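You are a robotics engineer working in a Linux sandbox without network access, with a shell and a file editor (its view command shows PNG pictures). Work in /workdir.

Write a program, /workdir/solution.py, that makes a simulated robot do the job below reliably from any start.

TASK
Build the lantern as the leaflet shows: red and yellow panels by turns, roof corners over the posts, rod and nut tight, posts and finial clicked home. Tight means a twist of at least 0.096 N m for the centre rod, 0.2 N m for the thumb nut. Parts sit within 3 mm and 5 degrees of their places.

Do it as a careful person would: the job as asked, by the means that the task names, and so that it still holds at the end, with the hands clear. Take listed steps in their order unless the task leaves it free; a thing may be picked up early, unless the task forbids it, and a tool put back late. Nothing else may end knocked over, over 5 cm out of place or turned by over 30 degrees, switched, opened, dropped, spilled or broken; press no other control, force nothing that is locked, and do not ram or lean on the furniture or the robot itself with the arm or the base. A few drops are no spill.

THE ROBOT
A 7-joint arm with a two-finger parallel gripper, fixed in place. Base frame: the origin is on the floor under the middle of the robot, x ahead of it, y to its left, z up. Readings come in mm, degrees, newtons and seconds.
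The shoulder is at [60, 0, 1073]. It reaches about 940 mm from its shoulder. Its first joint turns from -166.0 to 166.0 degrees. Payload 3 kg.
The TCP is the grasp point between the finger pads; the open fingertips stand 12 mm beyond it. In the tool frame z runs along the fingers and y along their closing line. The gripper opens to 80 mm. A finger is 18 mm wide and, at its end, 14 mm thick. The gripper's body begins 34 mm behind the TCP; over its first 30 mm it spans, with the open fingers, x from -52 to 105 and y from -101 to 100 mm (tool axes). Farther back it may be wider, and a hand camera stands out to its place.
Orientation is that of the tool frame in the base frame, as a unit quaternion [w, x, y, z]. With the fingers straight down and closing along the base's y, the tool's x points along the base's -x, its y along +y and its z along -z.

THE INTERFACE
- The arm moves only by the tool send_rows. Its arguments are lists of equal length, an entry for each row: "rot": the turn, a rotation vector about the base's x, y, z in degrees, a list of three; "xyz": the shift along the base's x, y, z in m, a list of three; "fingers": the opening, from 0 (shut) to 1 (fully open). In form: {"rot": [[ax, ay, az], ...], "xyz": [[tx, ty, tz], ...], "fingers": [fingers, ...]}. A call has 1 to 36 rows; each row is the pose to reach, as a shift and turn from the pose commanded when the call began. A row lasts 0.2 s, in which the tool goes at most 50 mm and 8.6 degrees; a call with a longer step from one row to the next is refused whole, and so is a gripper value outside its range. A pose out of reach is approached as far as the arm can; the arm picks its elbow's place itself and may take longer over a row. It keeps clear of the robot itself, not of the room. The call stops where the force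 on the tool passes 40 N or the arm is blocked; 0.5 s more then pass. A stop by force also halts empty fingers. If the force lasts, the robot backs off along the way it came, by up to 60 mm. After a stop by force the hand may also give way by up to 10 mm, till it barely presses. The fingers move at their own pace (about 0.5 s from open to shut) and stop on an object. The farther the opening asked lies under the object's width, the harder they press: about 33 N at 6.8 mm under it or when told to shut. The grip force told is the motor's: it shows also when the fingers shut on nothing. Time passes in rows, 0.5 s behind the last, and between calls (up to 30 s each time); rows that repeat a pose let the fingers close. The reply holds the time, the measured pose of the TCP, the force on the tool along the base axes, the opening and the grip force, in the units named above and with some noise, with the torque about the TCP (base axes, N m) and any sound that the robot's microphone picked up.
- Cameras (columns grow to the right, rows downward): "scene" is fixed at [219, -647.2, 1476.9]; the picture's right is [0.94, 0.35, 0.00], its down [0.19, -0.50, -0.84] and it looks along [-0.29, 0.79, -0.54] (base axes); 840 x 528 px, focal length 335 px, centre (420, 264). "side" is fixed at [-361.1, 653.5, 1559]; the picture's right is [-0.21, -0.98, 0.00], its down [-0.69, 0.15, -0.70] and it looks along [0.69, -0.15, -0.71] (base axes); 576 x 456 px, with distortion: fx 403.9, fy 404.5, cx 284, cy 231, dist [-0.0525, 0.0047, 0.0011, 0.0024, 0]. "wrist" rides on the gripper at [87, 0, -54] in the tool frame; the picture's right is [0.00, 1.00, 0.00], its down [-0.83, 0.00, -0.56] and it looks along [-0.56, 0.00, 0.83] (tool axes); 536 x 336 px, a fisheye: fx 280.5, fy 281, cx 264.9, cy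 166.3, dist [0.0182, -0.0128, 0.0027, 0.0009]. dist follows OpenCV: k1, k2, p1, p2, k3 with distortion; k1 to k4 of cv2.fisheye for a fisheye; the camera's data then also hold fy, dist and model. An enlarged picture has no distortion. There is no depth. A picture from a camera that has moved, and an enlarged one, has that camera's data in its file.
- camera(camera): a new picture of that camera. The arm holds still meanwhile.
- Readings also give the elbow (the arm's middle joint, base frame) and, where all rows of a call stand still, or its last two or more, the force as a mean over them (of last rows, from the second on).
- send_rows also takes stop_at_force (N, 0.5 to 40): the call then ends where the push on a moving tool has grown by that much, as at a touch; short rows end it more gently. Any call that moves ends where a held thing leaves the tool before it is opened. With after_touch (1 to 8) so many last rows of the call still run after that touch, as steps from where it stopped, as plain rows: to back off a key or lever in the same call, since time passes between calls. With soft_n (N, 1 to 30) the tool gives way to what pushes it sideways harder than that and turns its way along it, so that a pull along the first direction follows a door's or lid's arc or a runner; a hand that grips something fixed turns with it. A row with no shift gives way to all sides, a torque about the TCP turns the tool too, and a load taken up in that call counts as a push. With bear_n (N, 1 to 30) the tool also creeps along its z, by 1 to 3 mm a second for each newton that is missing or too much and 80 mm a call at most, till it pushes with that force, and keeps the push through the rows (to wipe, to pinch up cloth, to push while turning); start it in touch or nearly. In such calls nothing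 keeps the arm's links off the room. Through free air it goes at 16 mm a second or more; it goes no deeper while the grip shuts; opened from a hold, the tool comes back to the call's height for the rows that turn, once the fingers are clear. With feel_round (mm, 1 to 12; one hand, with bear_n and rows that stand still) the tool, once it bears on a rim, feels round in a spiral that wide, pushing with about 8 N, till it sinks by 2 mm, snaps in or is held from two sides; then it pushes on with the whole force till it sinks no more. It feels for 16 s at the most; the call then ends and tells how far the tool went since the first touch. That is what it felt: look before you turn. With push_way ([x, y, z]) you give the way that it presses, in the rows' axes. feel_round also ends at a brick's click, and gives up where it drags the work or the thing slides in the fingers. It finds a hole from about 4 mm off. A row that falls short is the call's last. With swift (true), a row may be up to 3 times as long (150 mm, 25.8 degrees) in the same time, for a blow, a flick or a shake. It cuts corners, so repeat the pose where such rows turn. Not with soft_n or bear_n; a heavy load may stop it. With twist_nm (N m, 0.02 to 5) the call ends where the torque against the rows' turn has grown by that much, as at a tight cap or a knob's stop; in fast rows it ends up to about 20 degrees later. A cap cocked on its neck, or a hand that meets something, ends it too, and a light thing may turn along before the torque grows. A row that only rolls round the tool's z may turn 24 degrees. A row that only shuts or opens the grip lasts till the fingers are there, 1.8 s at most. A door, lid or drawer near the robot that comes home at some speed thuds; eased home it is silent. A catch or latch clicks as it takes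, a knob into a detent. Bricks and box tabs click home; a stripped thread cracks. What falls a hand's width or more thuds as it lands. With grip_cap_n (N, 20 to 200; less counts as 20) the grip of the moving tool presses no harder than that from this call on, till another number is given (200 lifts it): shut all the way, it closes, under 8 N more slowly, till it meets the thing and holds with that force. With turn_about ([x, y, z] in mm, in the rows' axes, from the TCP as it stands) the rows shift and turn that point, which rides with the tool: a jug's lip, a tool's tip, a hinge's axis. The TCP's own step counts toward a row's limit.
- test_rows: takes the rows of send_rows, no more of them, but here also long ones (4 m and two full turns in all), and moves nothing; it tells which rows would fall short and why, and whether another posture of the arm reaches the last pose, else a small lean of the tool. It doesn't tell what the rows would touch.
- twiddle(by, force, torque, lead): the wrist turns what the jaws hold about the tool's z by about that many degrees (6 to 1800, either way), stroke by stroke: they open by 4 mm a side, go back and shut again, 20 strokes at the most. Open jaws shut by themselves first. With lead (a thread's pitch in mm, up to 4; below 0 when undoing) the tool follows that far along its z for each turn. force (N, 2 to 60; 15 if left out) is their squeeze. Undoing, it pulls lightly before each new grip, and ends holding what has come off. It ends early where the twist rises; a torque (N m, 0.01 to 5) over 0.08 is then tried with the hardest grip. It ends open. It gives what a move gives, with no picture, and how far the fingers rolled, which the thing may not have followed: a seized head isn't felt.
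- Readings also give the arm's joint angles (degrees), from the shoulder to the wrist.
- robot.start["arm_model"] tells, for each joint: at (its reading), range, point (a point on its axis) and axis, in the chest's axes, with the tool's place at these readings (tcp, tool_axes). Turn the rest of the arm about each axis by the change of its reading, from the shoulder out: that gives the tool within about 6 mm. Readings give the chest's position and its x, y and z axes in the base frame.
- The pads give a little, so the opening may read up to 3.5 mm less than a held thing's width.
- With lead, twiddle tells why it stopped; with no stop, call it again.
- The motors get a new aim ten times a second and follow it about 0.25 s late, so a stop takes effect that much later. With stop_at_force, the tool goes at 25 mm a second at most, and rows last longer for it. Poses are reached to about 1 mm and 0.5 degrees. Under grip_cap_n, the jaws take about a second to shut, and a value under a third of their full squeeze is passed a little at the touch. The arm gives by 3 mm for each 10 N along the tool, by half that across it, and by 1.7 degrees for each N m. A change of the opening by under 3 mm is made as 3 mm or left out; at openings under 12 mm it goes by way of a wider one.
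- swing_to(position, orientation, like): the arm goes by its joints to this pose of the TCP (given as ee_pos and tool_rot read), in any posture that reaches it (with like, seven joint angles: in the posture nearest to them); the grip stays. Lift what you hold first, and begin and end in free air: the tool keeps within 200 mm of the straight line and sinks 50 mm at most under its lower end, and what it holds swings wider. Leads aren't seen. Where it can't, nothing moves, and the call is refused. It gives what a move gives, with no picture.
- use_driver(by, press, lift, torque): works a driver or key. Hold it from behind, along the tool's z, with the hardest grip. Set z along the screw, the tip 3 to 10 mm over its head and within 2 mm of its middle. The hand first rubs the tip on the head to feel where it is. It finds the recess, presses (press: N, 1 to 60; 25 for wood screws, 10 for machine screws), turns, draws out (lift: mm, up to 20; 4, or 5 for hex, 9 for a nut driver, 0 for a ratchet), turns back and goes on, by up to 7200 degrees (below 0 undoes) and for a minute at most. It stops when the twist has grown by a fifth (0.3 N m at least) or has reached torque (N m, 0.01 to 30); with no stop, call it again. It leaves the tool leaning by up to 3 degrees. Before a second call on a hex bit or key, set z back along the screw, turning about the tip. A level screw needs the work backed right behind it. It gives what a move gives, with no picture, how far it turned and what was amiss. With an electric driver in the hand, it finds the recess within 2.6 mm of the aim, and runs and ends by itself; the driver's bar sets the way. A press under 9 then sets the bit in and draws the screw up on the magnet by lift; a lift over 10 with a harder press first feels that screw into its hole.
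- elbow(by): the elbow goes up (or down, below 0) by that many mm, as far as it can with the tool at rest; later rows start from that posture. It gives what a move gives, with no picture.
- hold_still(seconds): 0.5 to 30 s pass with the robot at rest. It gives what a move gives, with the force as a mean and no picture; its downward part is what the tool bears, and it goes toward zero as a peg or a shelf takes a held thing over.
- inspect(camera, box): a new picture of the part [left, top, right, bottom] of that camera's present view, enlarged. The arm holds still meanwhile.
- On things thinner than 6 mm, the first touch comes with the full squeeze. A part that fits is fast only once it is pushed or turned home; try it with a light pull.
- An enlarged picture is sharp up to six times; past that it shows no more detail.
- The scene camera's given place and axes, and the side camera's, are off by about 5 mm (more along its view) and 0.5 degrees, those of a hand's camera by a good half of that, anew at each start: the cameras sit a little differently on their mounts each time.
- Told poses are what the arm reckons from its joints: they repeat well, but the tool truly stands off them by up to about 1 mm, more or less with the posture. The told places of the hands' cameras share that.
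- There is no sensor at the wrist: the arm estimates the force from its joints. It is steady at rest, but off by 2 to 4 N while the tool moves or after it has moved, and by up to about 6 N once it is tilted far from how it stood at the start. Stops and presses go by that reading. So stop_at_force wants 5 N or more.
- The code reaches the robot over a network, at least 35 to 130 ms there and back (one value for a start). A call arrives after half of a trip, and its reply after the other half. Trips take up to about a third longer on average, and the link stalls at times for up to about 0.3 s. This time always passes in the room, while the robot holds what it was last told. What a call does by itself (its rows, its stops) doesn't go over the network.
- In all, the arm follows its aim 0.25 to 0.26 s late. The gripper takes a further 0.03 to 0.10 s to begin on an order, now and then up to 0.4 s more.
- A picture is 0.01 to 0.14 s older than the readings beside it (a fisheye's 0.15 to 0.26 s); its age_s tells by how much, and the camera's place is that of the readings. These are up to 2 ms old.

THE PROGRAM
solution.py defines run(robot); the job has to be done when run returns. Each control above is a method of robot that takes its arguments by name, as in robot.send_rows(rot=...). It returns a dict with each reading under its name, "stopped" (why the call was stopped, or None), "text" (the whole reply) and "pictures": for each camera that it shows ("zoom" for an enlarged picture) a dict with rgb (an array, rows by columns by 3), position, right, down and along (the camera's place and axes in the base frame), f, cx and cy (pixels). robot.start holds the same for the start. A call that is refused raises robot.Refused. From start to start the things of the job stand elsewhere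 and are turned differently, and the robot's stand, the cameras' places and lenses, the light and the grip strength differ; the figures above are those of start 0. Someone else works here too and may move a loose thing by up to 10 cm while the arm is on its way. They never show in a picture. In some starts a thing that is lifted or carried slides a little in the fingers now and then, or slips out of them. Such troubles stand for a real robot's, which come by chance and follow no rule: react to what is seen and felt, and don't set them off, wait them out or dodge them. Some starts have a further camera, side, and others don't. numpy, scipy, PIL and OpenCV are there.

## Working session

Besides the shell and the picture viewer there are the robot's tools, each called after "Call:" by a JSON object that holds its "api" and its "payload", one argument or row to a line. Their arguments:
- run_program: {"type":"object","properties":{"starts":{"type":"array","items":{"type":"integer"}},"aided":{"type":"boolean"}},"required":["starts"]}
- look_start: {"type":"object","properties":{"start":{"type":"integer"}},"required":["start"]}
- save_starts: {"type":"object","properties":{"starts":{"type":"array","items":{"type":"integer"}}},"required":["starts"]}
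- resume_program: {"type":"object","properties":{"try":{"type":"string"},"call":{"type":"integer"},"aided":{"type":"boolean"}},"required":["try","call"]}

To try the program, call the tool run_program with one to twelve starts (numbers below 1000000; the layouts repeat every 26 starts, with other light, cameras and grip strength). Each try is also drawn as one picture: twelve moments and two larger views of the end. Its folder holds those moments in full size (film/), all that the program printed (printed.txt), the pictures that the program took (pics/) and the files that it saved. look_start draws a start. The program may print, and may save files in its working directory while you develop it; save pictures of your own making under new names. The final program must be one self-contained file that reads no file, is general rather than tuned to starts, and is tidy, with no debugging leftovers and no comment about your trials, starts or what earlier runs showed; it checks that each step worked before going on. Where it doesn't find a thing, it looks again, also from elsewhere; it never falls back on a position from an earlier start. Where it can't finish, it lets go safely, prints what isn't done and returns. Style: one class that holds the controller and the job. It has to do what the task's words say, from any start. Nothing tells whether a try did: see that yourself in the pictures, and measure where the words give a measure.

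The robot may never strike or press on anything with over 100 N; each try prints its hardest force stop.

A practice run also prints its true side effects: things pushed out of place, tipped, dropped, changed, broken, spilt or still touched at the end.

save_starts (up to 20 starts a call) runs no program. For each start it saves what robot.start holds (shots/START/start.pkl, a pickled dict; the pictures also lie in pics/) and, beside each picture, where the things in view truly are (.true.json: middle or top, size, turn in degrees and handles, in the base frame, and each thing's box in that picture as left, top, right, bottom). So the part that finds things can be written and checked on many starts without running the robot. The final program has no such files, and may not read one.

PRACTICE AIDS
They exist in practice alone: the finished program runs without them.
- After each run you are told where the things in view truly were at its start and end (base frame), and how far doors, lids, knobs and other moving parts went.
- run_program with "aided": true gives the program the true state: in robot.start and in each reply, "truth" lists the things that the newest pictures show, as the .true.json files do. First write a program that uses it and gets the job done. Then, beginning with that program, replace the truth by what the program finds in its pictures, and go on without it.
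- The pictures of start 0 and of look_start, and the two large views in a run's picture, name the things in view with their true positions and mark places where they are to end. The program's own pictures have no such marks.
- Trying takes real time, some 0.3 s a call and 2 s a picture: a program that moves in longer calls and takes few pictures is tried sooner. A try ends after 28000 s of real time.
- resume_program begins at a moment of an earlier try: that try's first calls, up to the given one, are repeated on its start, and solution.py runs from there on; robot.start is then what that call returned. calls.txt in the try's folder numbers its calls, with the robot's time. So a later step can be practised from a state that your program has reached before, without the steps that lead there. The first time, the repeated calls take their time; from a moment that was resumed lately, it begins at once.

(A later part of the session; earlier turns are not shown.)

Call:
{"api": "run_program", "payload": {
  "starts": [33,34,35,36,38,39,40,41,42,43,44,45],
  "aided": true
}}

```text
start 33: the program ran to its end; ended at 1586 s after 752 calls; force stops 0; side effects: none; picture: runs/039_start33/film.png
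truly, at the start (base frame, mm): lantern base middle [509.0, 337.0, 763.0], turned 32.0 degrees; red panel middle [643.0, 250.0, 814.0], turned -136.0 degrees; yellow panel middle [747.0, 142.0, 814.0], turned -136.0 degrees; red panel middle [678.0, 214.0, 814.0], turned -136.0 degrees; yellow panel middle [782.0, 106.0, 814.0], turned -136.0 degrees; red panel middle [713.0, 178.0, 814.0], turned -136.0 degrees; yellow panel middle [816.0, 69.0, 814.0], turned -136.0 degrees; tube lamp middle [701.0, 34.0, 785.0], turned -46.0 degrees; spoked top frame middle [580.0, 99.0, 760.0], turned -46.0 degrees; lantern roof middle [260.0, 453.0, 772.0], turned -165.0 degrees; centre rod middle [186.0, 619.0, 848.0], turned 48.0 degrees; thumb nut middle [651.0, -54.0, 754.0], turned 44.0 degrees; roof finial middle [92.0, 522.0, 759.0], turned -143.0 degrees; corner post middle [236.0, 689.0, 820.0], turned 48.0 degrees; corner post middle [273.0, 655.0, 820.0], turned 48.0 degrees; corner post middle [310.0, 622.0, 820.0], turned 48.0 degrees
truly, at the end (base frame, mm): lantern base middle [505.0, 339.0, 763.0], turned 33.0 degrees; red panel middle [536.0, 400.0, 822.0], turned 153.0 degrees; yellow panel middle [572.0, 342.0, 822.0], turned -87.0 degrees; red panel middle [542.0, 282.0, 822.0], turned -147.0 degrees; yellow panel middle [469.0, 397.0, 822.0], turned -148.0 degrees; red panel middle [438.0, 336.0, 822.0], turned -87.0 degrees; yellow panel middle [474.0, 279.0, 822.0], turned 153.0 degrees; tube lamp middle [504.0, 340.0, 811.0], turned -11.0 degrees; spoked top frame middle [505.0, 340.0, 896.0], turned -28.0 degrees; lantern roof middle [505.0, 339.0, 925.0], turned 151.0 degrees; centre rod middle [505.0, 339.0, 875.0], turned 115.0 degrees; thumb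 nut middle [505.0, 339.0, 955.0], turned 167.0 degrees; roof finial middle [505.0, 339.0, 981.0], turned -141.0 degrees; corner post middle [439.0, 297.0, 828.0], turned 18.0 degrees; corner post middle [509.0, 261.0, 828.0], turned 3.0 degrees; corner post middle [436.0, 375.0, 828.0], turned -12.0 degrees
DONE
step 18 real 2917 s sim 1585.3

start 34: the program ran to its end; ended at 1466 s after 647 calls; force stops 1, the hardest at 40 N; side effects: none; picture: runs/039_start34/film.png
truly, at the start (base frame, mm): lantern base middle [493.0, 430.0, 763.0], turned -154.0 degrees; red panel middle [682.0, 366.0, 814.0], turned -137.0 degrees; yellow panel middle [783.0, 255.0, 814.0], turned -137.0 degrees; red panel middle [715.0, 329.0, 814.0], turned -137.0 degrees; yellow panel middle [817.0, 218.0, 814.0], turned -137.0 degrees; red panel middle [749.0, 292.0, 814.0], turned -137.0 degrees; yellow panel middle [851.0, 182.0, 814.0], turned -137.0 degrees; tube lamp middle [783.0, 148.0, 785.0], turned 109.0 degrees; spoked top frame middle [615.0, 217.0, 760.0], turned -47.0 degrees; lantern roof middle [271.0, 574.0, 772.0], turned -45.0 degrees; centre rod middle [207.0, 729.0, 848.0], turned 45.0 degrees; thumb nut middle [666.0, 26.0, 754.0], turned -153.0 degrees; roof finial middle [133.0, 655.0, 764.0], turned 45.0 degrees; corner post middle [260.0, 797.0, 820.0], turned 45.0 degrees; corner post middle [295.0, 762.0, 820.0], turned 45.0 degrees; corner post middle [331.0, 726.0, 820.0], turned 45.0 degrees
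truly, at the end (base frame, mm): lantern base middle [493.0, 430.0, 763.0], turned -154.0 degrees; red panel middle [531.0, 486.0, 822.0], turned -34.0 degrees; yellow panel middle [560.0, 424.0, 822.0], turned -94.0 degrees; red panel middle [522.0, 369.0, 822.0], turned -154.0 degrees; yellow panel middle [463.0, 490.0, 822.0], turned -154.0 degrees; red panel middle [426.0, 434.0, 822.0], turned -94.0 degrees; yellow panel middle [456.0, 373.0, 822.0], turned -34.0 degrees; tube lamp middle [492.0, 430.0, 811.0], turned 149.0 degrees; spoked top frame middle [494.0, 429.0, 896.0], turned 26.0 degrees; lantern roof middle [494.0, 429.0, 925.0], turned -96.0 degrees; centre rod middle [493.0, 430.0, 875.0], turned 123.0 degrees; thumb nut middle [493.0, 430.0, 955.0], turned -26.0 degrees; roof finial middle [493.0, 430.0, 981.0], turned 10.0 degrees; corner post middle [423.0, 396.0, 828.0], turned 11.0 degrees; corner post middle [488.0, 352.0, 828.0], turned 11.0 degrees; corner post middle [429.0, 473.0, 828.0], turned 41.0 degrees
Trying again, as the fingers met something at the frame.
Trying again, as the frame slipped out of the fingers.
DONE
step 18 real 2627 s sim 1465.8

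start 35: the program ran to its end; ended at 1591 s after 793 calls; force stops 0; side effects: none; picture: runs/039_start35/film.png
truly, at the start (base frame, mm): lantern base middle [567.0, 461.0, 763.0], turned -133.0 degrees; red panel middle [719.0, 325.0, 814.0], turned -132.0 degrees; yellow panel middle [831.0, 225.0, 814.0], turned -132.0 degrees; red panel middle [756.0, 292.0, 814.0], turned -132.0 degrees; yellow panel middle [868.0, 192.0, 814.0], turned -132.0 degrees; red panel middle [793.0, 259.0, 814.0], turned -132.0 degrees; yellow panel middle [905.0, 159.0, 814.0], turned -132.0 degrees; tube lamp middle [807.0, 118.0, 785.0], turned -124.0 degrees; spoked top frame middle [667.0, 170.0, 760.0], turned -42.0 degrees; lantern roof middle [304.0, 530.0, 772.0], turned -45.0 degrees; centre rod middle [241.0, 686.0, 848.0], turned 45.0 degrees; thumb nut middle [717.0, 28.0, 754.0], turned -177.0 degrees; roof finial middle [166.0, 612.0, 764.0], turned 45.0 degrees; corner post middle [294.0, 753.0, 820.0], turned 45.0 degrees; corner post middle [329.0, 718.0, 820.0], turned 45.0 degrees; corner post middle [364.0, 682.0, 820.0], turned 45.0 degrees
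truly, at the end (base frame, mm): lantern base middle [567.0, 461.0, 763.0], turned -133.0 degrees; red panel middle [583.0, 527.0, 822.0], turned 167.0 degrees; yellow panel middle [632.0, 480.0, 822.0], turned -73.0 degrees; red panel middle [616.0, 414.0, 822.0], turned -133.0 degrees; yellow panel middle [517.0, 507.0, 822.0], turned -133.0 degrees; red panel middle [503.0, 442.0, 822.0], turned -73.0 degrees; yellow panel middle [552.0, 395.0, 822.0], turned 167.0 degrees; tube lamp middle [568.0, 462.0, 811.0], turned -137.0 degrees; spoked top frame middle [567.0, 461.0, 896.0], turned -13.0 degrees; lantern roof middle [567.0, 461.0, 925.0], turned -69.0 degrees; centre rod middle [567.0, 461.0, 875.0], turned 130.0 degrees; thumb nut middle [567.0, 461.0, 955.0], turned -59.0 degrees; roof finial middle [567.0, 461.0, 981.0], turned 5.0 degrees; corner post middle [514.0, 404.0, 828.0], turned 17.0 degrees; corner post middle [491.0, 479.0, 828.0], turned 2.0 degrees; corner post middle [590.0, 386.0, 828.0], turned 17.0 degrees
Trying again, as the nut does not go in.
DONE
step 18 real 2931 s sim 1590.9

start 36: the program ran to its end; ended at 424 s after 112 calls; force stops 0; side effects: none; picture: runs/039_start36/film.png
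truly, at the start (base frame, mm): lantern base middle [385.0, 477.0, 763.0], turned -117.0 degrees; red panel middle [533.0, 358.0, 814.0], turned -132.0 degrees; yellow panel middle [644.0, 256.0, 814.0], turned -132.0 degrees; red panel middle [570.0, 324.0, 814.0], turned -132.0 degrees; yellow panel middle [681.0, 223.0, 814.0], turned -132.0 degrees; red panel middle [607.0, 290.0, 814.0], turned -132.0 degrees; yellow panel middle [717.0, 189.0, 814.0], turned -132.0 degrees; tube lamp middle [595.0, 121.0, 785.0], turned 46.0 degrees; spoked top frame middle [480.0, 203.0, 760.0], turned -42.0 degrees; lantern roof middle [127.0, 546.0, 772.0], turned 134.0 degrees; centre rod middle [64.0, 721.0, 848.0], turned 45.0 degrees; thumb nut middle [512.0, 55.0, 754.0], turned -128.0 degrees; roof finial middle [-11.0, 647.0, 764.0], turned 45.0 degrees; corner post middle [117.0, 788.0, 820.0], turned 45.0 degrees; corner post middle [152.0, 753.0, 820.0], turned 45.0 degrees; corner post middle [187.0, 718.0, 820.0], turned 45.0 degrees
truly, at the end (base frame, mm): lantern base middle [385.0, 477.0, 763.0], turned -117.0 degrees; red panel middle [533.0, 358.0, 814.0], turned -132.0 degrees; yellow panel middle [644.0, 256.0, 814.0], turned -132.0 degrees; red panel middle [570.0, 324.0, 814.0], turned -132.0 degrees; yellow panel middle [681.0, 223.0, 814.0], turned -132.0 degrees; red panel middle [607.0, 290.0, 814.0], turned -132.0 degrees; yellow panel middle [717.0, 189.0, 814.0], turned -132.0 degrees; tube lamp middle [595.0, 121.0, 785.0], turned 46.0 degrees; spoked top frame middle [480.0, 203.0, 760.0], turned -42.0 degrees; lantern roof middle [127.0, 546.0, 772.0], turned 134.0 degrees; centre rod middle [369.0, 451.0, 874.0], turned 90.0 degrees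; thumb nut middle [512.0, 55.0, 754.0], turned -128.0 degrees; roof finial middle [-11.0, 647.0, 764.0], turned 45.0 degrees; corner post middle [117.0, 788.0, 820.0], turned 45.0 degrees; corner post middle [152.0, 753.0, 820.0], turned 45.0 degrees; corner post middle [187.0, 718.0, 820.0], turned 45.0 degrees
Trying again, as the rod slipped out of the fingers.
Trying again, as the rod was not found.
Trying again, as the rod was not found.
Trying again, as the rod was not found.
Trying again, as the rod was not found.
, line 1325, in build
    self.fill(kind, seat)
    ~~~~~~~~~^^^^^^^^^^^^
  File "solution.py", line 1450, in fill
    s.save('step%02d'%(s.step+1)); s.step+=1; log('--- step',s.step,kind,'at',p6(seat)); LanternBuilder.fill(s,kind,seat)
                                                                                         ~~~~~~~~~~~~~~~~~~~^^^^^^^^^^^^^
  File "solution.py", line 1312, in fill
    raise RuntimeError(f"the {kind} could not be fitted")
RuntimeError: the rod could not be fitted

step 1 real 841 s sim 423.6

start 38: the program ran to its end; ended at 1120 s after 584 calls; force stops 0; side effects: none; picture: runs/039_start38/film.png
truly, at the start (base frame, mm): lantern base middle [453.0, 454.0, 763.0], turned 47.0 degrees; red panel middle [640.0, 392.0, 814.0], turned -135.0 degrees; yellow panel middle [746.0, 286.0, 814.0], turned -135.0 degrees; red panel middle [675.0, 357.0, 814.0], turned -135.0 degrees; yellow panel middle [781.0, 251.0, 814.0], turned -135.0 degrees; red panel middle [711.0, 322.0, 814.0], turned -135.0 degrees; yellow panel middle [817.0, 215.0, 814.0], turned -135.0 degrees; tube lamp middle [747.0, 177.0, 785.0], turned -5.0 degrees; spoked top frame middle [580.0, 240.0, 760.0], turned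 -45.0 degrees; lantern roof middle [242.0, 598.0, 772.0], turned -116.0 degrees; centre rod middle [186.0, 778.0, 848.0], turned 45.0 degrees; thumb nut middle [677.0, 153.0, 754.0], turned 57.0 degrees; roof finial middle [112.0, 704.0, 764.0], turned 45.0 degrees; corner post middle [238.0, 846.0, 820.0], turned 45.0 degrees; corner post middle [274.0, 811.0, 820.0], turned 45.0 degrees; corner post middle [309.0, 775.0, 820.0], turned 45.0 degrees
truly, at the end (base frame, mm): lantern base middle [453.0, 453.0, 763.0], turned 47.0 degrees; red panel middle [468.0, 519.0, 822.0], turned 167.0 degrees; yellow panel middle [518.0, 473.0, 822.0], turned -73.0 degrees; red panel middle [502.0, 407.0, 822.0], turned -133.0 degrees; yellow panel middle [403.0, 499.0, 822.0], turned -133.0 degrees; red panel middle [388.0, 434.0, 822.0], turned -73.0 degrees; yellow panel middle [437.0, 387.0, 822.0], turned 167.0 degrees; tube lamp middle [452.0, 452.0, 811.0], turned 27.0 degrees; spoked top frame middle [453.0, 453.0, 896.0], turned -73.0 degrees; lantern roof middle [454.0, 453.0, 925.0], turned -126.0 degrees; centre rod middle [453.0, 453.0, 874.0], turned 107.0 degrees; thumb nut middle [679.0, 153.0, 754.0], turned 57.0 degrees; roof finial middle [112.0, 704.0, 764.0], turned 45.0 degrees; corner post middle [400.0, 397.0, 828.0], turned 34.0 degrees; corner post middle [475.0, 379.0, 828.0], turned 17.0 degrees; corner post middle [377.0, 471.0, 828.0], turned 2.0 degrees
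Trying again, as the roof does not sit in its place.
Trying again, as the roof does not sit in its place.
Trying again, as the roof does not sit in its place.
Trying again, as the roof does not sit in its place.
Trying again, as the roof does not sit in its place.
 line 1325, in build
    self.fill(kind, seat)
    ~~~~~~~~~^^^^^^^^^^^^
  File "solution.py", line 1450, in fill
    s.save('step%02d'%(s.step+1)); s.step+=1; log('--- step',s.step,kind,'at',p6(seat)); LanternBuilder.fill(s,kind,seat)
                                                                                         ~~~~~~~~~~~~~~~~~~~^^^^^^^^^^^^^
  File "solution.py", line 1312, in fill
    raise RuntimeError(f"the {kind} could not be fitted")
RuntimeError: the roof could not be fitted

step 16 real 1927 s sim 1119.8

start 39: the program ran to its end; ended at 1074 s after 491 calls; force stops 0; side effects: none; picture: runs/039_start39/film.png
truly, at the start (base frame, mm): lantern base middle [355.0, 526.0, 763.0], turned -45.0 degrees; red panel middle [543.0, 438.0, 814.0], turned -141.0 degrees; yellow panel middle [637.0, 321.0, 814.0], turned -141.0 degrees; red panel middle [575.0, 399.0, 814.0], turned -141.0 degrees; yellow panel middle [669.0, 282.0, 814.0], turned -141.0 degrees; red panel middle [606.0, 360.0, 814.0], turned -141.0 degrees; yellow panel middle [700.0, 243.0, 814.0], turned -141.0 degrees; tube lamp middle [611.0, 215.0, 785.0], turned 45.0 degrees; spoked top frame middle [467.0, 293.0, 760.0], turned -51.0 degrees; lantern roof middle [127.0, 636.0, 772.0], turned -45.0 degrees; centre rod middle [64.0, 792.0, 848.0], turned 45.0 degrees; thumb nut middle [510.0, 161.0, 754.0], turned -60.0 degrees; roof finial middle [-10.0, 718.0, 764.0], turned 45.0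 degrees; corner post middle [117.0, 859.0, 820.0], turned 45.0 degrees; corner post middle [152.0, 824.0, 820.0], turned 45.0 degrees; corner post middle [188.0, 788.0, 820.0], turned 45.0 degrees
truly, at the end (base frame, mm): lantern base middle [355.0, 526.0, 763.0], turned -45.0 degrees; red panel middle [290.0, 543.0, 822.0], turned -105.0 degrees; yellow panel middle [337.0, 589.0, 822.0], turned -165.0 degrees; red panel middle [404.0, 576.0, 822.0], turned -45.0 degrees; yellow panel middle [420.0, 510.0, 822.0], turned -105.0 degrees; red panel middle [373.0, 462.0, 822.0], turned -165.0 degrees; yellow panel middle [308.0, 478.0, 822.0], turned -45.0 degrees; tube lamp middle [355.0, 527.0, 811.0], turned 59.0 degrees; spoked top frame middle [467.0, 293.0, 760.0], turned -51.0 degrees; lantern roof middle [127.0, 636.0, 772.0], turned -45.0 degrees; centre rod middle [355.0, 526.0, 874.0], turned 125.0 degrees; thumb nut middle [510.0, 161.0, 754.0], turned -60.0 degrees; roof finial middle [-10.0, 718.0, 764.0], turned 45.0 degrees; corner post middle [335.0, 451.0, 828.0], turned 30.0 degrees; corner post middle [280.0, 506.0, 828.0], turned 14.0 degrees; corner post middle [410.0, 472.0, 828.0], turned 14.0 degrees
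Trying again, as the arm did not get through.
Trying again, as the arm did not get through.
Trying again, as the arm did not get through.
Trying again, as the arm did not get through.
Trying again, as the arm did not get through.
line 1325, in build
    self.fill(kind, seat)
    ~~~~~~~~~^^^^^^^^^^^^
  File "solution.py", line 1450, in fill
    s.save('step%02d'%(s.step+1)); s.step+=1; log('--- step',s.step,kind,'at',p6(seat)); LanternBuilder.fill(s,kind,seat)
                                                                                         ~~~~~~~~~~~~~~~~~~~^^^^^^^^^^^^^
  File "solution.py", line 1312, in fill
    raise RuntimeError(f"the {kind} could not be fitted")
RuntimeError: the frame could not be fitted

step 15 real 1844 s sim 1074.2

start 40: the program ran to its end; ended at 1462 s after 627 calls; force stops 0; side effects: none; picture: runs/039_start40/film.png
truly, at the start (base frame, mm): lantern base middle [473.0, 372.0, 763.0], turned -139.0 degrees; red panel middle [591.0, 271.0, 814.0], turned -134.0 degrees; yellow panel middle [699.0, 167.0, 814.0], turned -134.0 degrees; red panel middle [627.0, 237.0, 814.0], turned -134.0 degrees; yellow panel middle [735.0, 133.0, 814.0], turned -134.0 degrees; red panel middle [663.0, 202.0, 814.0], turned -134.0 degrees; yellow panel middle [771.0, 98.0, 814.0], turned -134.0 degrees; tube lamp middle [673.0, 32.0, 785.0], turned -44.0 degrees; spoked top frame middle [534.0, 118.0, 760.0], turned -44.0 degrees; lantern roof middle [198.0, 495.0, 772.0], turned -45.0 degrees; centre rod middle [134.0, 651.0, 848.0], turned 45.0 degrees; thumb nut middle [632.0, -32.0, 754.0], turned -132.0 degrees; roof finial middle [31.0, 543.0, 759.0], turned -70.0 degrees; corner post middle [188.0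, 718.0, 820.0], turned 45.0 degrees; corner post middle [223.0, 682.0, 820.0], turned 45.0 degrees; corner post middle [258.0, 647.0, 820.0], turned 45.0 degrees
truly, at the end (base frame, mm): lantern base middle [474.0, 371.0, 763.0], turned -139.0 degrees; red panel middle [495.0, 435.0, 822.0], turned 161.0 degrees; yellow panel middle [540.0, 384.0, 822.0], turned -79.0 degrees; red panel middle [517.0, 320.0, 822.0], turned -139.0 degrees; yellow panel middle [429.0, 422.0, 822.0], turned -139.0 degrees; red panel middle [408.0, 359.0, 822.0], turned -79.0 degrees; yellow panel middle [451.0, 308.0, 822.0], turned 161.0 degrees; tube lamp middle [473.0, 372.0, 811.0], turned -17.0 degrees; spoked top frame middle [473.0, 371.0, 896.0], turned -19.0 degrees; lantern roof middle [474.0, 371.0, 925.0], turned -79.0 degrees; centre rod middle [474.0, 371.0, 875.0], turned 107.0 degrees; thumb nut middle [474.0, 371.0, 955.0], turned -20.0 degrees; roof finial middle [474.0, 371.0, 981.0], turned -147.0 degrees; corner post middle [415.0, 321.0, 828.0], turned -6.0 degrees; corner post middle [488.0, 295.0, 828.0], turned 11.0 degrees; corner post middle [400.0, 397.0, 828.0], turned -4.0 degrees
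DONE
step 18 real 2574 s sim 1462.0

start 41: the program ran to its end; ended at 1400 s after 628 calls; force stops 0; side effects: none; picture: runs/039_start41/film.png
truly, at the start (base frame, mm): lantern base middle [426.0, 506.0, 763.0], turned -104.0 degrees; red panel middle [565.0, 384.0, 814.0], turned -124.0 degrees; yellow panel middle [690.0, 300.0, 814.0], turned -124.0 degrees; red panel middle [607.0, 356.0, 814.0], turned -124.0 degrees; yellow panel middle [731.0, 272.0, 814.0], turned -124.0 degrees; red panel middle [648.0, 328.0, 814.0], turned -124.0 degrees; yellow panel middle [773.0, 244.0, 814.0], turned -124.0 degrees; tube lamp middle [674.0, 197.0, 785.0], turned 36.0 degrees; spoked top frame middle [535.0, 223.0, 760.0], turned -34.0 degrees; lantern roof middle [163.0, 601.0, 772.0], turned -45.0 degrees; centre rod middle [99.0, 757.0, 848.0], turned 45.0 degrees; thumb nut middle [638.0, 144.0, 754.0], turned -69.0 degrees; roof finial middle [25.0, 682.0, 764.0], turned 45.0 degrees; corner post middle [152.0, 824.0, 820.0], turned 45.0 degrees; corner post middle [188.0, 788.0, 820.0], turned 45.0 degrees; corner post middle [223.0, 753.0, 820.0], turned 45.0 degrees
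truly, at the end (base frame, mm): lantern base middle [426.0, 506.0, 763.0], turned -104.0 degrees; red panel middle [474.0, 554.0, 822.0], turned -44.0 degrees; yellow panel middle [408.0, 571.0, 822.0], turned -164.0 degrees; red panel middle [361.0, 523.0, 822.0], turned -104.0 degrees; yellow panel middle [491.0, 489.0, 822.0], turned -104.0 degrees; red panel middle [444.0, 441.0, 822.0], turned -164.0 degrees; yellow panel middle [379.0, 457.0, 822.0], turned -44.0 degrees; tube lamp middle [426.0, 506.0, 811.0], turned 66.0 degrees; spoked top frame middle [427.0, 506.0, 896.0], turned 16.0 degrees; lantern roof middle [426.0, 505.0, 925.0], turned -44.0 degrees; centre rod middle [426.0, 506.0, 875.0], turned 120.0 degrees; thumb nut middle [426.0, 506.0, 955.0], turned 16.0 degrees; roof finial middle [426.0, 506.0, 981.0], turned 0.0 degrees; corner post middle [407.0, 430.0, 828.0], turned 13.0 degrees; corner post middle [351.0, 485.0, 828.0], turned 14.0 degrees; corner post middle [482.0, 451.0, 828.0], turned 29.0 degrees
DONE
step 18 real 2476 s sim 1399.7

start 42: the program ran to its end; ended at 1357 s after 566 calls; force stops 0; side effects: none; picture: runs/039_start42/film.png
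truly, at the start (base frame, mm): lantern base middle [517.0, 425.0, 763.0], turned -39.0 degrees; red panel middle [675.0, 357.0, 814.0], turned -135.0 degrees; yellow panel middle [781.0, 251.0, 814.0], turned -135.0 degrees; red panel middle [711.0, 322.0, 814.0], turned -135.0 degrees; yellow panel middle [817.0, 215.0, 814.0], turned -135.0 degrees; red panel middle [746.0, 286.0, 814.0], turned -135.0 degrees; yellow panel middle [852.0, 180.0, 814.0], turned -135.0 degrees; tube lamp middle [788.0, 145.0, 785.0], turned -148.0 degrees; spoked top frame middle [615.0, 205.0, 760.0], turned -45.0 degrees; lantern roof middle [294.0, 563.0, 772.0], turned -48.0 degrees; centre rod middle [209.0, 727.0, 848.0], turned 46.0 degrees; thumb nut middle [719.0, 76.0, 754.0], turned -65.0 degrees; roof finial middle [102.0, 617.0, 759.0], turned 63.0 degrees; corner post middle [261.0, 795.0, 820.0], turned 46.0 degrees; corner post middle [297.0, 760.0, 820.0], turned 46.0 degrees; corner post middle [333.0, 725.0, 820.0], turned 46.0 degrees
truly, at the end (base frame, mm): lantern base middle [517.0, 425.0, 763.0], turned -39.0 degrees; red panel middle [560.0, 477.0, 822.0], turned -39.0 degrees; yellow panel middle [584.0, 415.0, 822.0], turned -99.0 degrees; red panel middle [542.0, 362.0, 822.0], turned -159.0 degrees; yellow panel middle [492.0, 488.0, 822.0], turned -159.0 degrees; red panel middle [450.0, 435.0, 822.0], turned -99.0 degrees; yellow panel middle [801.0, 129.0, 789.0], turned 45.0 degrees; tube lamp middle [516.0, 425.0, 811.0], turned -157.0 degrees; spoked top frame middle [615.0, 205.0, 760.0], turned -45.0 degrees; lantern roof middle [294.0, 563.0, 772.0], turned -48.0 degrees; centre rod middle [517.0, 425.0, 874.0], turned 113.0 degrees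; thumb nut middle [719.0, 75.0, 754.0], turned -65.0 degrees; roof finial middle [98.0, 620.0, 759.0], turned 129.0 degrees; corner post middle [444.0, 397.0, 828.0], turned 7.0 degrees; corner post middle [505.0, 348.0, 828.0], turned 7.0 degrees; corner post middle [456.0, 474.0, 828.0], turned 51.0 degrees
Trying again, as the post is badly held.
Trying again, as the yellow panel met something.
Trying again, as the yellow panel met something.
Trying again, as the yellow panel met something.
Setting it down here, as the yellow panel met something.
Trying again, as the yellow panel was not found.
Trying again, as the yellow panel was not found.
Trying again, as the yellow panel was not found.
Trying again, as the yellow panel was not found.
25, in build
    self.fill(kind, seat)
    ~~~~~~~~~^^^^^^^^^^^^
  File "solution.py", line 1450, in fill
    s.save('step%02d'%(s.step+1)); s.step+=1; log('--- step',s.step,kind,'at',p6(seat)); LanternBuilder.fill(s,kind,seat)
                                                                                         ~~~~~~~~~~~~~~~~~~~^^^^^^^^^^^^^
  File "solution.py", line 1312, in fill
    raise RuntimeError(f"the {kind} could not be fitted")
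RuntimeError: the yellow panel could not be fitted

step 14 real 2282 s sim 1357.2

start 43: the program ran to its end; ended at 257 s after 96 calls; force stops 0; side effects: none; picture: runs/039_start43/film.png
truly, at the start (base frame, mm): lantern base middle [413.0, 491.0, 763.0], turned 29.0 degrees; red panel middle [569.0, 392.0, 814.0], turned -135.0 degrees; yellow panel middle [675.0, 286.0, 814.0], turned -135.0 degrees; red panel middle [605.0, 357.0, 814.0], turned -135.0 degrees; yellow panel middle [711.0, 251.0, 814.0], turned -135.0 degrees; red panel middle [640.0, 322.0, 814.0], turned -135.0 degrees; yellow panel middle [746.0, 216.0, 814.0], turned -135.0 degrees; tube lamp middle [663.0, 191.0, 785.0], turned 132.0 degrees; spoked top frame middle [509.0, 240.0, 760.0], turned -45.0 degrees; lantern roof middle [165.0, 604.0, 772.0], turned -46.0 degrees; centre rod middle [106.0, 761.0, 848.0], turned 44.0 degrees; thumb nut middle [583.0, 88.0, 754.0], turned 45.0 degrees; roof finial middle [16.0, 676.0, 759.0], turned 155.0 degrees; corner post middle [161.0, 827.0, 820.0], turned 44.0 degrees; corner post middle [195.0, 791.0, 820.0], turned 44.0 degrees; corner post middle [229.0, 754.0, 820.0], turned 44.0 degrees
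truly, at the end (base frame, mm): lantern base middle [413.0, 491.0, 763.0], turned 29.0 degrees; red panel middle [569.0, 392.0, 814.0], turned -135.0 degrees; yellow panel middle [675.0, 286.0, 814.0], turned -135.0 degrees; red panel middle [605.0, 357.0, 814.0], turned -135.0 degrees; yellow panel middle [711.0, 251.0, 814.0], turned -135.0 degrees; red panel middle [640.0, 322.0, 814.0], turned -135.0 degrees; yellow panel middle [746.0, 216.0, 814.0], turned -135.0 degrees; tube lamp middle [663.0, 191.0, 785.0], turned 132.0 degrees; spoked top frame middle [509.0, 240.0, 760.0], turned -45.0 degrees; lantern roof middle [165.0, 604.0, 772.0], turned -46.0 degrees; centre rod middle [385.0, 311.0, 748.0], turned 116.0 degrees; thumb nut middle [583.0, 88.0, 754.0], turned 45.0 degrees; roof finial middle [13.0, 672.0, 759.0], turned -138.0 degrees; corner post middle [161.0, 827.0, 820.0], turned 44.0 degrees; corner post middle [195.0, 791.0, 820.0], turned 44.0 degrees; corner post middle [229.0, 754.0, 820.0], turned 44.0 degrees
Trying again, as the rod slipped out of the fingers.
Trying again, as the arm finds no way to take the rod.
Trying again, as the arm did not get through.
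Trying again, as the arm did not get through.
Trying again, as the arm did not get through.
, line 1325, in build
    self.fill(kind, seat)
    ~~~~~~~~~^^^^^^^^^^^^
  File "solution.py", line 1450, in fill
    s.save('step%02d'%(s.step+1)); s.step+=1; log('--- step',s.step,kind,'at',p6(seat)); LanternBuilder.fill(s,kind,seat)
                                                                                         ~~~~~~~~~~~~~~~~~~~^^^^^^^^^^^^^
  File "solution.py", line 1312, in fill
    raise RuntimeError(f"the {kind} could not be fitted")
RuntimeError: the rod could not be fitted

step 1 real 607 s sim 257.2

start 44: the program ran to its end; ended at 1589 s after 734 calls; force stops 0; side effects: none; picture: runs/039_start44/film.png
truly, at the start (base frame, mm): lantern base middle [483.0, 450.0, 763.0], turned 133.0 degrees; red panel middle [587.0, 274.0, 814.0], turned -134.0 degrees; yellow panel middle [694.0, 169.0, 814.0], turned -134.0 degrees; red panel middle [623.0, 239.0, 814.0], turned -134.0 degrees; yellow panel middle [730.0, 134.0, 814.0], turned -134.0 degrees; red panel middle [658.0, 204.0, 814.0], turned -134.0 degrees; yellow panel middle [766.0, 99.0, 814.0], turned -134.0 degrees; tube lamp middle [688.0, 69.0, 785.0], turned 163.0 degrees; spoked top frame middle [528.0, 122.0, 760.0], turned -44.0 degrees; lantern roof middle [199.0, 482.0, 772.0], turned 36.0 degrees; centre rod middle [134.0, 651.0, 848.0], turned 45.0 degrees; thumb nut middle [577.0, -11.0, 754.0], turned -44.0 degrees; roof finial middle [60.0, 576.0, 764.0], turned 45.0 degrees; corner post middle [187.0, 718.0, 820.0], turned 45.0 degrees; corner post middle [223.0, 682.0, 820.0], turned 45.0 degrees; corner post middle [258.0, 647.0, 820.0], turned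 45.0 degrees
truly, at the end (base frame, mm): lantern base middle [485.0, 450.0, 763.0], turned 134.0 degrees; red panel middle [533.0, 497.0, 822.0], turned -46.0 degrees; yellow panel middle [468.0, 516.0, 822.0], turned -166.0 degrees; red panel middle [420.0, 469.0, 822.0], turned -106.0 degrees; yellow panel middle [549.0, 431.0, 822.0], turned -106.0 degrees; red panel middle [501.0, 384.0, 822.0], turned -166.0 degrees; yellow panel middle [436.0, 403.0, 822.0], turned -46.0 degrees; tube lamp middle [484.0, 451.0, 811.0], turned -175.0 degrees; spoked top frame middle [484.0, 450.0, 896.0], turned 14.0 degrees; lantern roof middle [484.0, 450.0, 925.0], turned 17.0 degrees; centre rod middle [485.0, 450.0, 875.0], turned 126.0 degrees; thumb nut middle [485.0, 450.0, 955.0], turned 75.0 degrees; roof finial middle [485.0, 450.0, 981.0], turned 2.0 degrees; corner post middle [463.0, 375.0, 828.0], turned -3.0 degrees; corner post middle [409.0, 431.0, 828.0], turned 14.0 degrees; corner post middle [539.0, 394.0, 828.0], turned 44.0 degrees
Trying again, as the lamp does not come to rest on its seat.
Trying again, as the nut does not go in.
DONE
step 18 real 2833 s sim 1588.9

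start 45: the program ran to its end; ended at 1378 s after 624 calls; force stops 0; side effects: none; picture: runs/039_start45/film.png
truly, at the start (base frame, mm): lantern base middle [540.0, 401.0, 763.0], turned 43.0 degrees; red panel middle [711.0, 322.0, 814.0], turned -135.0 degrees; yellow panel middle [817.0, 215.0, 814.0], turned -135.0 degrees; red panel middle [746.0, 286.0, 814.0], turned -135.0 degrees; yellow panel middle [852.0, 180.0, 814.0], turned -135.0 degrees; red panel middle [781.0, 251.0, 814.0], turned -135.0 degrees; yellow panel middle [887.0, 145.0, 814.0], turned -135.0 degrees; tube lamp middle [805.0, 139.0, 785.0], turned 53.0 degrees; spoked top frame middle [651.0, 170.0, 760.0], turned -45.0 degrees; lantern roof middle [332.0, 510.0, 772.0], turned -51.0 degrees; centre rod middle [244.0, 690.0, 848.0], turned 45.0 degrees; thumb nut middle [696.0, -9.0, 754.0], turned 118.0 degrees; roof finial middle [135.0, 551.0, 756.0], turned -97.0 degrees; corner post middle [296.0, 757.0, 820.0], turned 45.0 degrees; corner post middle [332.0, 722.0, 820.0], turned 45.0 degrees; corner post middle [368.0, 687.0, 820.0], turned 45.0 degrees
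truly, at the end (base frame, mm): lantern base middle [539.0, 402.0, 763.0], turned 43.0 degrees; red panel middle [558.0, 466.0, 822.0], turned 163.0 degrees; yellow panel middle [605.0, 416.0, 822.0], turned -77.0 degrees; red panel middle [584.0, 352.0, 822.0], turned -137.0 degrees; yellow panel middle [493.0, 451.0, 822.0], turned -137.0 degrees; red panel middle [473.0, 386.0, 822.0], turned -77.0 degrees; yellow panel middle [519.0, 337.0, 822.0], turned 163.0 degrees; tube lamp middle [538.0, 402.0, 811.0], turned 66.0 degrees; spoked top frame middle [539.0, 402.0, 896.0], turned -17.0 degrees; lantern roof middle [539.0, 403.0, 925.0], turned -77.0 degrees; centre rod middle [539.0, 402.0, 875.0], turned 120.0 degrees; thumb nut middle [539.0, 402.0, 955.0], turned -112.0 degrees; roof finial middle [539.0, 402.0, 981.0], turned -124.0 degrees; corner post middle [482.0, 349.0, 828.0], turned 13.0 degrees; corner post middle [464.0, 425.0, 828.0], turned -17.0 degrees; corner post middle [556.0, 326.0, 828.0], turned 13.0 degrees
DONE
step 18 real 2499 s sim 1377.5
```

```bash
cd /workdir
./sm 039 | sed 's/|[0-9]*[a-z][a-z]\(|\)/|/g; s/|[0-9]*[a-z][a-z]\(|\)/|/g; s/||*/|/g' | cut -c1-330; echo; W=170 ./lg 039_start36 1 | head -16;  W=170 ./lg 039_start43 1 | head -24
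```

```text
039_start33 |4po|8po|10re t3|13ye t9|16ro t5|17nu t12|18fi <DONE> call 752 real 2917 s sim 1585.3
039_start34 |4po|8po|12ye|15fr FORCE#482 <fingers met something at the frame.> SLIP#498 <frame slipped out of the fingers.>|18fi <DONE> call 647 real 2627 s sim 1465.8
039_start35 |4po|8po|12ye t3|13ye t3|14ye t3|17nu NOENTRY <nut does not go in.> t9|18fi <DONE> call 793 real 2931 s sim 1590.9
039_start36 |1ro SLIP#37 <rod slipped out of the fingers.> <rod was not found.> <rod was not found.> <rod was not found.> <rod was not found.> <, line 1325, in build> call 112 real 841 s sim 423.6
039_start38 |4po|8po|12ye|16ro <roof does not sit in its place.> <roof does not sit in its place.> <roof does not sit in its place.> <roof does not sit in its place.> <roof does not sit in its place.> < line 1325, in build> call 584 real 1927 s sim 1119.8
039_start39 |4po|8po|12ye|15fr SHORT#477 <arm did not get through.> SHORT#480 <arm did not get through.> SHORT#482 SHORT#483 <arm did not get through.> SHORT#485 SHORT#486 <arm did not get through.> SHORT#488 SHORT#489 <arm did not get through.> SHORT#491 <line 1325, in build> call 491 real 1844 s sim 1074.2
039_start40 |4po|8po|12ye|16ro|18fi <DONE> call 627 real 2574 s sim 1462.0
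039_start41 |4po|8po|12ye|16ro|18fi t3 <DONE> call 628 real 2476 s sim 1399.7
039_start42 |4po|5po <post is badly held.>|9re|13ye|14ye <yellow panel met something.> <yellow panel met something.> <yellow panel met something.> <Setting it down here, as the yellow panel met something.> <yellow panel was not found.> <yellow panel was not found.> <yellow panel was not found.> <yellow panel was not found.> <25,
039_start43 |1ro SLIP#36 <rod slipped out of the fingers.> <arm finds no way to take the rod.> SHORT#72 <arm did not get through.> SHORT#83 <arm did not get through.> SHORT#94 <arm did not get through.> <, line 1325, in build> call 96 real 607 s sim 257.2
039_start44 |2la <lamp does not come to rest on its seat.>|6po|10re|14ye t2|17nu NOENTRY <nut does not go in.>|18fi <DONE> call 734 real 2833 s sim 1588.9
039_start45 |4po|8po|12ye|16ro|17nu t3|18fi <DONE> call 624 real 2499 s sim 1377.5

--- step 1 rod at [0 0 34.0 | 0 0 0]
 plan rod pick [-0. -0. 15.] 634 tests 1 0.3s
 fit13 #27 rod q=0.87 seen 0.85 d [-0.4 3.2 -0.1 | 0.5 0.1 0] true-fit [ 0.9 -0. -0.2] tilt 0/0.5 yaw 45
 picked #31 w 7.7 g 40
 fit14 #33 lantern q=0.99 seen 0.88 d [0.2 0.6 -0.1 | 0 0 0] true-fit [-0.4 -0.9 0.5] tilt 0/0.0 yaw -117
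 fit15 #35 rod held q=0.80 seen 0.94 d [-1.3 0 0.9 | 0 0.4 0] foot [-0. -0.1 0.9] first 0.79 true-fit [ 0.1 -0.1 1.3] tilt 15/15.5 yaw -5
 #37 send_rows {}: stopped in row 16: the held thing left the tool; the commanded pose is now the measured one
!! Trying again, as the rod slipped out of the fingers.
 search16 #44 rod 00 None 0s
 search17 #50 rod 09 [420.5 573.8 747.6 | 1.4 0.7 0] true-fit [ -52.8 -120.3 26.4] tilt 0/1.6 yaw 90 0.4s
 search18 #50 rod 0.13 [467.9 648.2 748.6 | 78.3 -17.1 -21.5] true-fit [ -57.1 -108.2 107.4] tilt 0/79.6 yaw 90 16.6s
 search19 #56 rod 0.18 [617.0 243.0 747.4 | 1.7 -2.5 0] true-fit [-243.7 210.9 26.7] tilt 0/3.0 yaw 90 3.1s
 search20 #56 rod 0.29 [655.3 234.3 747.2 | 24.4 -38.2 -106.2] true-fit [-228.6 192.2 48.9] tilt 0/38.8 yaw 90 24.8s
!! Trying again, as the rod was not found.
 search21 #62 rod 00 None 0s
 search22 #68 rod 09 [420.3 573.0 747.6 | 1.8 0.1 0] true-fit [ -51.5 -119. 26.4] tilt 0/1.8 yaw 90 0.4s
--- step 1 rod at [0 0 34.0 | 0 0 0]
 plan rod pick [-0. 0. 18.] 675 tests 1 0.3s
 fit13 #26 rod q=0.77 seen 0.85 d [-0.3 2.4 0 | -0.1 0.1 0] true-fit [-0.2 0.7 -8.8] tilt 0/0.1 yaw 44
 picked #30 w 7.6 g 40
 fit14 #32 lantern q=1.00 seen 0.94 d [1.2 1.2 -0.2 | 0 0 0] true-fit [-0.5 -0.5 -8.9] tilt 0/0.0 yaw 29
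 fit15 #34 rod held q=0.82 seen 0.94 d [-0.3 0.1 -0.2 | 0.1 0 0] foot [-0.3 -0.2 -0.2] first 0.82 true-fit [-1.1 -1.9 -8.8] tilt 15/15.2 yaw -8
 #36 send_rows {}: stopped in row 21: the held thing left the tool; the commanded pose is now the measured one
!! Trying again, as the rod slipped out of the fingers.
 search16 #43 rod 00 None 0s
 search17 #49 rod 02 [443.4 365.4 757.6 | 0.1 -0.3 0] true-fit [ -57.9 -54.2 -109.6] tilt 90/0.3 yaw 116 0.4s
 search18 #49 rod 07 [459.1 344.9 750.3 | 15.6 -25.4 -126.8] true-fit [-40. -56. -93.7] tilt 90/24.0 yaw 116 16.8s
 search19 #55 rod 0.23 [652.7 273.6 757.4 | -2.5 -0.6 0] true-fit [-266.6 33.1 -109.3] tilt 90/2.6 yaw 116 2.7s
 search20 #55 rod 0.49 [475.9 351.2 753.9 | 77.2 -49.5 -52.1] true-fit [ 0.1 1. -10.2] tilt 90/87.6 yaw 116 25.2s
 fit21 #61 rod q=0.72 seen 0.93 d [0.4 -0.3 -2.8 | 1.0 -2.2 1.2] settle 1 of 0.56 0.72 0.27 0.46 0.53 0.35 0.42 true-fit [-0.3 1.3 -7.4] tilt 90/90.0 yaw 116
!! Trying again, as the arm finds no way to take the rod.
 search22 #67 rod 08 [385.7 314.8 757.2 | -0.5 -0.1 0] true-fit [ -0.5 -4.7 -109.2] tilt 90/0.5 yaw 116 0.2s
 #72 send_rows {}: out of reach, approached as far as the arm can: row 6 (row 6: the arm would meet the robot's body; short by 3.0 mm and 1.0 degrees)
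!! Trying again, as the arm did not get through.
 search23 #78 rod 05 [391.3 324.9 757.4 | -2.6 0.6 0] true-fit [ -7.3 -18.5 -109.3] tilt 90/2.7 yaw 116 0.2s
 #83 send_rows {}: out of reach, approached as far as the arm can: row 7 (row 7: joint 4 at its end (1 is at the shoulder); short by 21.0 mm and 7.0 degrees)
!! Trying again, as the arm did not get through.
 search24 #89 rod 07 [373.4 309.5 757.1 | 0 -0.3 0] true-fit [ 12.1 1.6 -109.1] tilt 90/0.3 yaw 116 0.2s
 #94 send_rows {}: out of reach, approached as far as the arm can: row 6 (row 6: the arm would meet the robot's body; short by 4.0 mm and 1.0 degrees)
!! Trying again, as the arm did not get through.
```

```bash
cd /workdir && W=200 ./lg 039_start38 16 | head -20; echo; W=330 ./lg 039_start39 15 | head -8; echo; W=200 ./lg 039_start42 14 | head -24
```

```text
--- step 16 roof at [0 0 160.7 | 0 0 0]
 fit99 #508 lantern q=0.90 seen 0.79 d [0.2 0 0.5 | 0 0 0] true-fit [-0.2 -0.2 0. ] tilt 0/0.0 yaw 47
 search100 #512 roof 0.81 [241.9 598.0 747.1 | 0 0 3.9] true-fit [ 0.1 -0. 0.9] tilt 0/0.0 yaw -116 1.0s
 fit101 #512 roof q=0.96 seen 1.00 d [0 0 0 | 0 -0.1 0] settle 0 of 0.96 0.96 true-fit [ 0.1 -0. 1. ] tilt 0/0.1 yaw -116
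 plan roof pick [-0. -0. 21.] 542 tests 1 0.1s
 fit102 #515 roof q=0.94 seen 0.88 d [0 -0.5 -0.1 | 0 0 0] true-fit [0.1 0.5 1. ] tilt 0/0.1 yaw -116
 picked #519 w 30.4 g 30
 fit103 #521 lantern q=0.86 seen 0.54 d [-0.1 0 0 | 0 0 0.1] true-fit [-0.2 -0.3 0.1] tilt 0/0.0 yaw 47
 fit104 #522 roof held q=0.92 seen 0.62 d [-0.5 0.3 0 | -0.1 -0.3 -0.8] foot [-0.8 0.4 0. ] first 0.91 true-fit [0.1 0.4 0.6] tilt 14/14.4 yaw -160
 put [-0. 0. 27.] 520
 entered #531 gate 35.5 at [0. 0.] calls 6 32.8>33.1
 entered #535 gate 13 at [0. 0.] calls 4 10.3>10.6
 lows 4.0>4.2 -4.5>-0.6 -0.6>-0.6
 fit105 #541 roof q=0.89 seen 0.81 d [0.4 -0.2 -1.0 | 0.2 -0.1 6.7] true-fit [0.5 0. 1.4] tilt 0/0.2 yaw -126
 fit106 #543 roof q=0.91 seen 0.96 d [0.3 0.2 -0.6 | 0 0 6.9] true-fit [ 0.4 -0.4 0.9] tilt 0/0.0 yaw -126
 fit107 #545 roof q=0.89 seen 0.96 d [0.6 0 -0.6 | -0.1 0.1 6.8] true-fit [ 0.1 -0.2 0.9] tilt 0/0.1 yaw -126
!! Trying again, as the roof does not sit in its place.
 fit108 #548 roof q=0.88 seen 0.96 d [0.8 -0.2 -1.1 | -0.2 0.1 6.8] true-fit [-0.1 -0.1 1.5] tilt 0/0.2 yaw -126
 lows
 fit109 #550 roof q=0.86 seen 0.96 d [0.8 0 -0.6 | 0 0.1 6.8] true-fit [-0.1 -0.2 1. ] tilt 0/0.1 yaw -126

--- step 15 frame at [0 0 150.4 | 0 0 0]
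 #477 send_rows {}: out of reach, approached as far as the arm can: row 14 (row 14: joint 1 at its end (1 is at the shoulder); short by 6.0 mm and 8.0 degrees)
!! Trying again, as the arm did not get through.
 #480 send_rows {}: out of reach, approached as far as the arm can: row 1 (row 1: joint 1 at its end (1 is at the shoulder); short by 12.0 mm and 7.0 degrees)
!! Trying again, as the arm did not get through.
 #482 send_rows {}: out of reach, approached as far as the arm can: row 2 (row 2: joint 1 at its end (1 is at the shoulder); short by 8.0 mm and 0 degrees)
 #483 send_rows {}: out of reach, approached as far as the arm can: row 1 (row 1: joint 1 at its end (1 is at the shoulder); short by 14.0 mm and 7.0 degrees)
!! Trying again, as the arm did not get through.

--- step 14 yellow panel at [-58.5 -33.8 16.0 | 0 0 -60.0]
 plan yellow panel pick [ 13. -20. 33.] 651 tests 1 0.1s
 fit90 #460 yellow panel q=0.99 seen 0.59 d [1.0 -1.6 0 | 0.2 -0.2 0.5] true-fit [-1.2 -1.5 2. ] tilt 0/0.2 yaw -135
 picked #464 w 3.1 g 30
 fit91 #467 lantern q=0.90 seen 0.49 d [-1.2 1.2 -0.1 | 0 0 0] true-fit [ 1. -1.3 1.3] tilt 0/0.0 yaw -39
 fit92 #469 yellow panel held q=0.78 seen 0.62 d [-1.3 -0.4 -6.1 | -0.3 -2.2 -0.4] foot [-5.8 0. -4.7] first 0.78 true-fit [-11. -10.7 -15.6] tilt 39/36.9 yaw -137
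 #472 send_rows {'stop_at_force': 12}: stopped in row 11: the force on the tool changed by as much as was asked; the commanded pose now lies on the row's line, as far along as the tool got
!! Trying again, as the yellow panel met something.
 fit93 #474 lantern q=0.97 seen 0.42 d [-0.4 -0.3 0.1 | 0 0 0] true-fit [ 1.4 -1. 1.3] tilt 0/0.0 yaw -39
 fit94 #476 yellow panel held q=0.65 seen 0.56 d [1.4 0 3.3 | -0.2 8.3 -0.1] foot [17.3 0.5 -2.6] first 0.50 true-fit [ -1.1 -7.1 -15.7] tilt 40/45.4 yaw -102
 #479 send_rows {'stop_at_force': 12}: stopped in row 11: the force on the tool changed by as much as was asked; the commanded pose now lies on the row's line, as far along as the tool got
!! Trying again, as the yellow panel met something.
 fit95 #482 lantern q=0.96 seen 0.44 d [1.0 0.2 -0.1 | 0 0 0] true-fit [ 0.4 -1.2 1.3] tilt 0/0.0 yaw -39
 fit96 #484 yellow panel held q=0.79 seen 0.57 d [0.9 -0.2 3.7 | -0.2 -2.8 0.2] foot [-4.6 0.4 6.1] first 0.71 true-fit [ -5. -0.6 -11.7] tilt 38/42.5 yaw -172
 #488 send_rows {'stop_at_force': 12}: stopped in row 11: the force on the tool changed by as much as was asked; the commanded pose now lies on the row's line, as far along as the tool got
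!! Trying again, as the yellow panel met something.
 #490 send_rows {'stop_at_force': 12}: stopped in row 17: the force on the tool changed by as much as was asked; the commanded pose now lies on the row's line, as far along as the tool got
!! Setting it down here, as the yellow panel met something.
 #491 send_rows {'stop_at_force': 8}: stopped in row 1: the force on the tool changed by as much as was asked; the commanded pose now lies on the row's line, as far along as the tool got
 search97 #498 yellow panel 00 None 0s
 search98 #504 yellow panel 03 [508.3 510.1 746.5 | 2.0 0.9 52.9] true-fit [-18.3 -20.6 9.6] tilt 0/2.1 yaw -159 2.3s
 search99 #504 yellow panel 07 [473.2 352.1 744.3 | 38.5 -23.3 -44.2] true-fit [ 55.9 162.5 30.1] tilt 0/43.8 yaw -159 15.8s
 search100 #510 yellow panel 0.10 [541.2 522.8 747.0 | -0.2 1.1 74.1] true-fit [-50. -35.7 9. ] tilt 0/1.0 yaw -159 7.4s
 search101 #510 yellow panel 0.14 [661.5 329.7 743.1 | 22.9 -7.8 -42.4] true-fit [-60.4 105.4 18.4] tilt 0/23.6 yaw -99 27.7s
```

```bash
cd /workdir && grep -h "^mount" runs/038_*/log.txt runs/039_*/log.txt | tr '\n' ' '; echo; for r in runs/038_* runs/039_*; do grep -h " base q=" $r/log.txt | tail -1 | sed 's/.*q=/q=/; s/seen.*true-fit//; s/tilt.*//' | tr '\n' ' '; done; echo; head -16 runs/039_start43/log.txt | cut -c1-170
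```

```text
mount [0.3 3.5 -2.0 | -0.1 -0.5 0.8] mount [3.1 -1.4 -1.5 | -0.1 -0.2 0.3] mount [-1.9 -0.8 -1.6 | 0.1 -0.3 0.3] mount [1.5 0.7 0.1 | 0.0 -0.3 0.5] mount [-0.4 1.5 -6.5 | -0.0 0.4 -0.4] mount [4.6 -1.2 -2.9 | 0.1 -0.2 0.6] mount [0.6 1.0 1.6 | -0.2 -0.2 0.1] mount [-1.8 2.5 1.3 | 0.3 0.0 0.2] mount [-3.1 2.1 -5.0 | 0.2 0.4 -0.4] mount [-2.5 3.4 1.4 | -0.1 0.1 -0.4] mount [2.8 0.1 -3.4 | -0.0 -0.0 -0.1] mount [2.0 2.4 -0.0 | -0.1 -0.0 -0.1] mount [0.3 -0.5 3.1 | -0.1 0.1 -0.1] mount [-3.4 0.1 4.3 | 0.1 0.1 0.1] mount [-0.6 3.1 1.4 | -0.3 0.5 0.1] mount [0.3 -2.2 3.4 | -0.1 0.2 0.2] mount [-3.0 -3.2 0.1 | 0.1 0.1 -0.3] mount [3.2 5.6 1.2 | -0.2 -0.2 -0.1] mount [-0.5 3.4 0.2 | 0.4 -0.2 0.0] mount [2.3 2.4 -1.6 | -0.1 0.0 -0.4] 
q=0.97  [0.3 0.2 0.4]  q=0.94  [0.3 1.  0.6]  q=0.99  [-0.5  0.7  0.2]  q=0.94  [0.8 2.4 1.3]  q=0.99  [-0.3  0.1 -0.4]  q=0.96  [-0.4 -0.6 -0.3]  q=0.98  [-0.4 -0.1  0.5]  q=0.91  [ 0.3 -0.5 -0.1]  q=0.97  [ 0.7 -0.8  0.3]  q=0.99  [0.1 0.5 0.4]  q=0.99  [-0.   0.2 -0.7]  q=1.00  [-0.2 -0.3  0.3]  q=0.99  [0.2 0.7 0.8]  q=0.99  [-0.3 -0.6 -0.7]  q=1.00  [-0.2  0.3  0.3]  q=0.98  [-0.8  0.5 -0.4]  q=0.91  [ 0.6 -0.4  1. ]  q=0.74  [ 0.7  0.7 -9.1]  q=0.99  [-0.  -0.8 -0.8]  q=1.00  [ 0.6 -0.6  0.2]  
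 search1 #4 base 0.63 [405.5 480.9 750.2 | 0.0 0.0 28.1] true-fit [  7.5  10.1 -10.2] tilt 0/0.0 yaw 29 8.7s
 fit2 #16 base q=0.74 seen 1.00 d [6.7 9.4 -1.0 | 0.0 0.0 0.3]  true-fit [ 0.7  0.7 -9.2] tilt 0/0.0 yaw 29
 fit3 #16 base q=0.74 seen 1.00 d [0.0 0.0 -0.0 | 0.0 0.0 -0.0]  true-fit [ 0.7  0.7 -9.1] tilt 0/0.0 yaw 29
mount [3.2 5.6 1.2 | -0.2 -0.2 -0.1]
 search4 #23 leaflet 0.83 [582.9 528.7 753.6 | 23.3 -56.8 40.3]  3.1s
 search5 #23 roof 0.82 [165.3 601.1 757.4 | 0.0 0.0 73.0] true-fit [-0.3  2.9 -9.4] tilt 0/0.0 yaw -46 3.4s
 search6 #23 frame 0.77 [506.3 238.4 763.9 | 0.0 0.0 14.7] true-fit [ 2.7  1.6 -8.9] tilt 0/0.0 yaw -45 4.4s
 search7 #23 post row 0.66 [247.1 732.7 757.4 | 0.0 0.0 43.2]  13.7s
 search8 #23 panel row 0.60 [654.1 300.5 756.9 | 0.0 0.0 45.0]  11.1s
 search9 #23 rod 0.72 [106.3 757.7 756.8 | 0.0 0.0 0.0] true-fit [-0.3  3.3 -8.8] tilt 0/0.0 yaw 44 3.1s
 search10 #23 lamp 0.75 [659.9 188.6 756.6 | 0.0 0.0 0.0] true-fit [ 3.1  2.4 -8.8] tilt 0/0.0 yaw 132 2.7s
 search11 #23 nut 0.94 [579.4 86.4 757.2 | 0.0 0.0 0.0] true-fit [ 3.6  1.6 -9.5] tilt 0/0.0 yaw 45 1.6s
 search12 #23 finial 0.83 [1.5 680.9 766.1 | 19.8 81.3 -22.3] true-fit [-0.1  2.6 -9.1] tilt 83/83.0 yaw 155 6.5s
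cast [-0.1  -0.07] 20
== saved step01 call 23 real 370 s sim 48.8 {'send_rows': 34, 'camera': 7, 'inspect': 7}
--- step 1 rod at [0.0 0.0 34.0 | 0.0 0.0 0.0]
```

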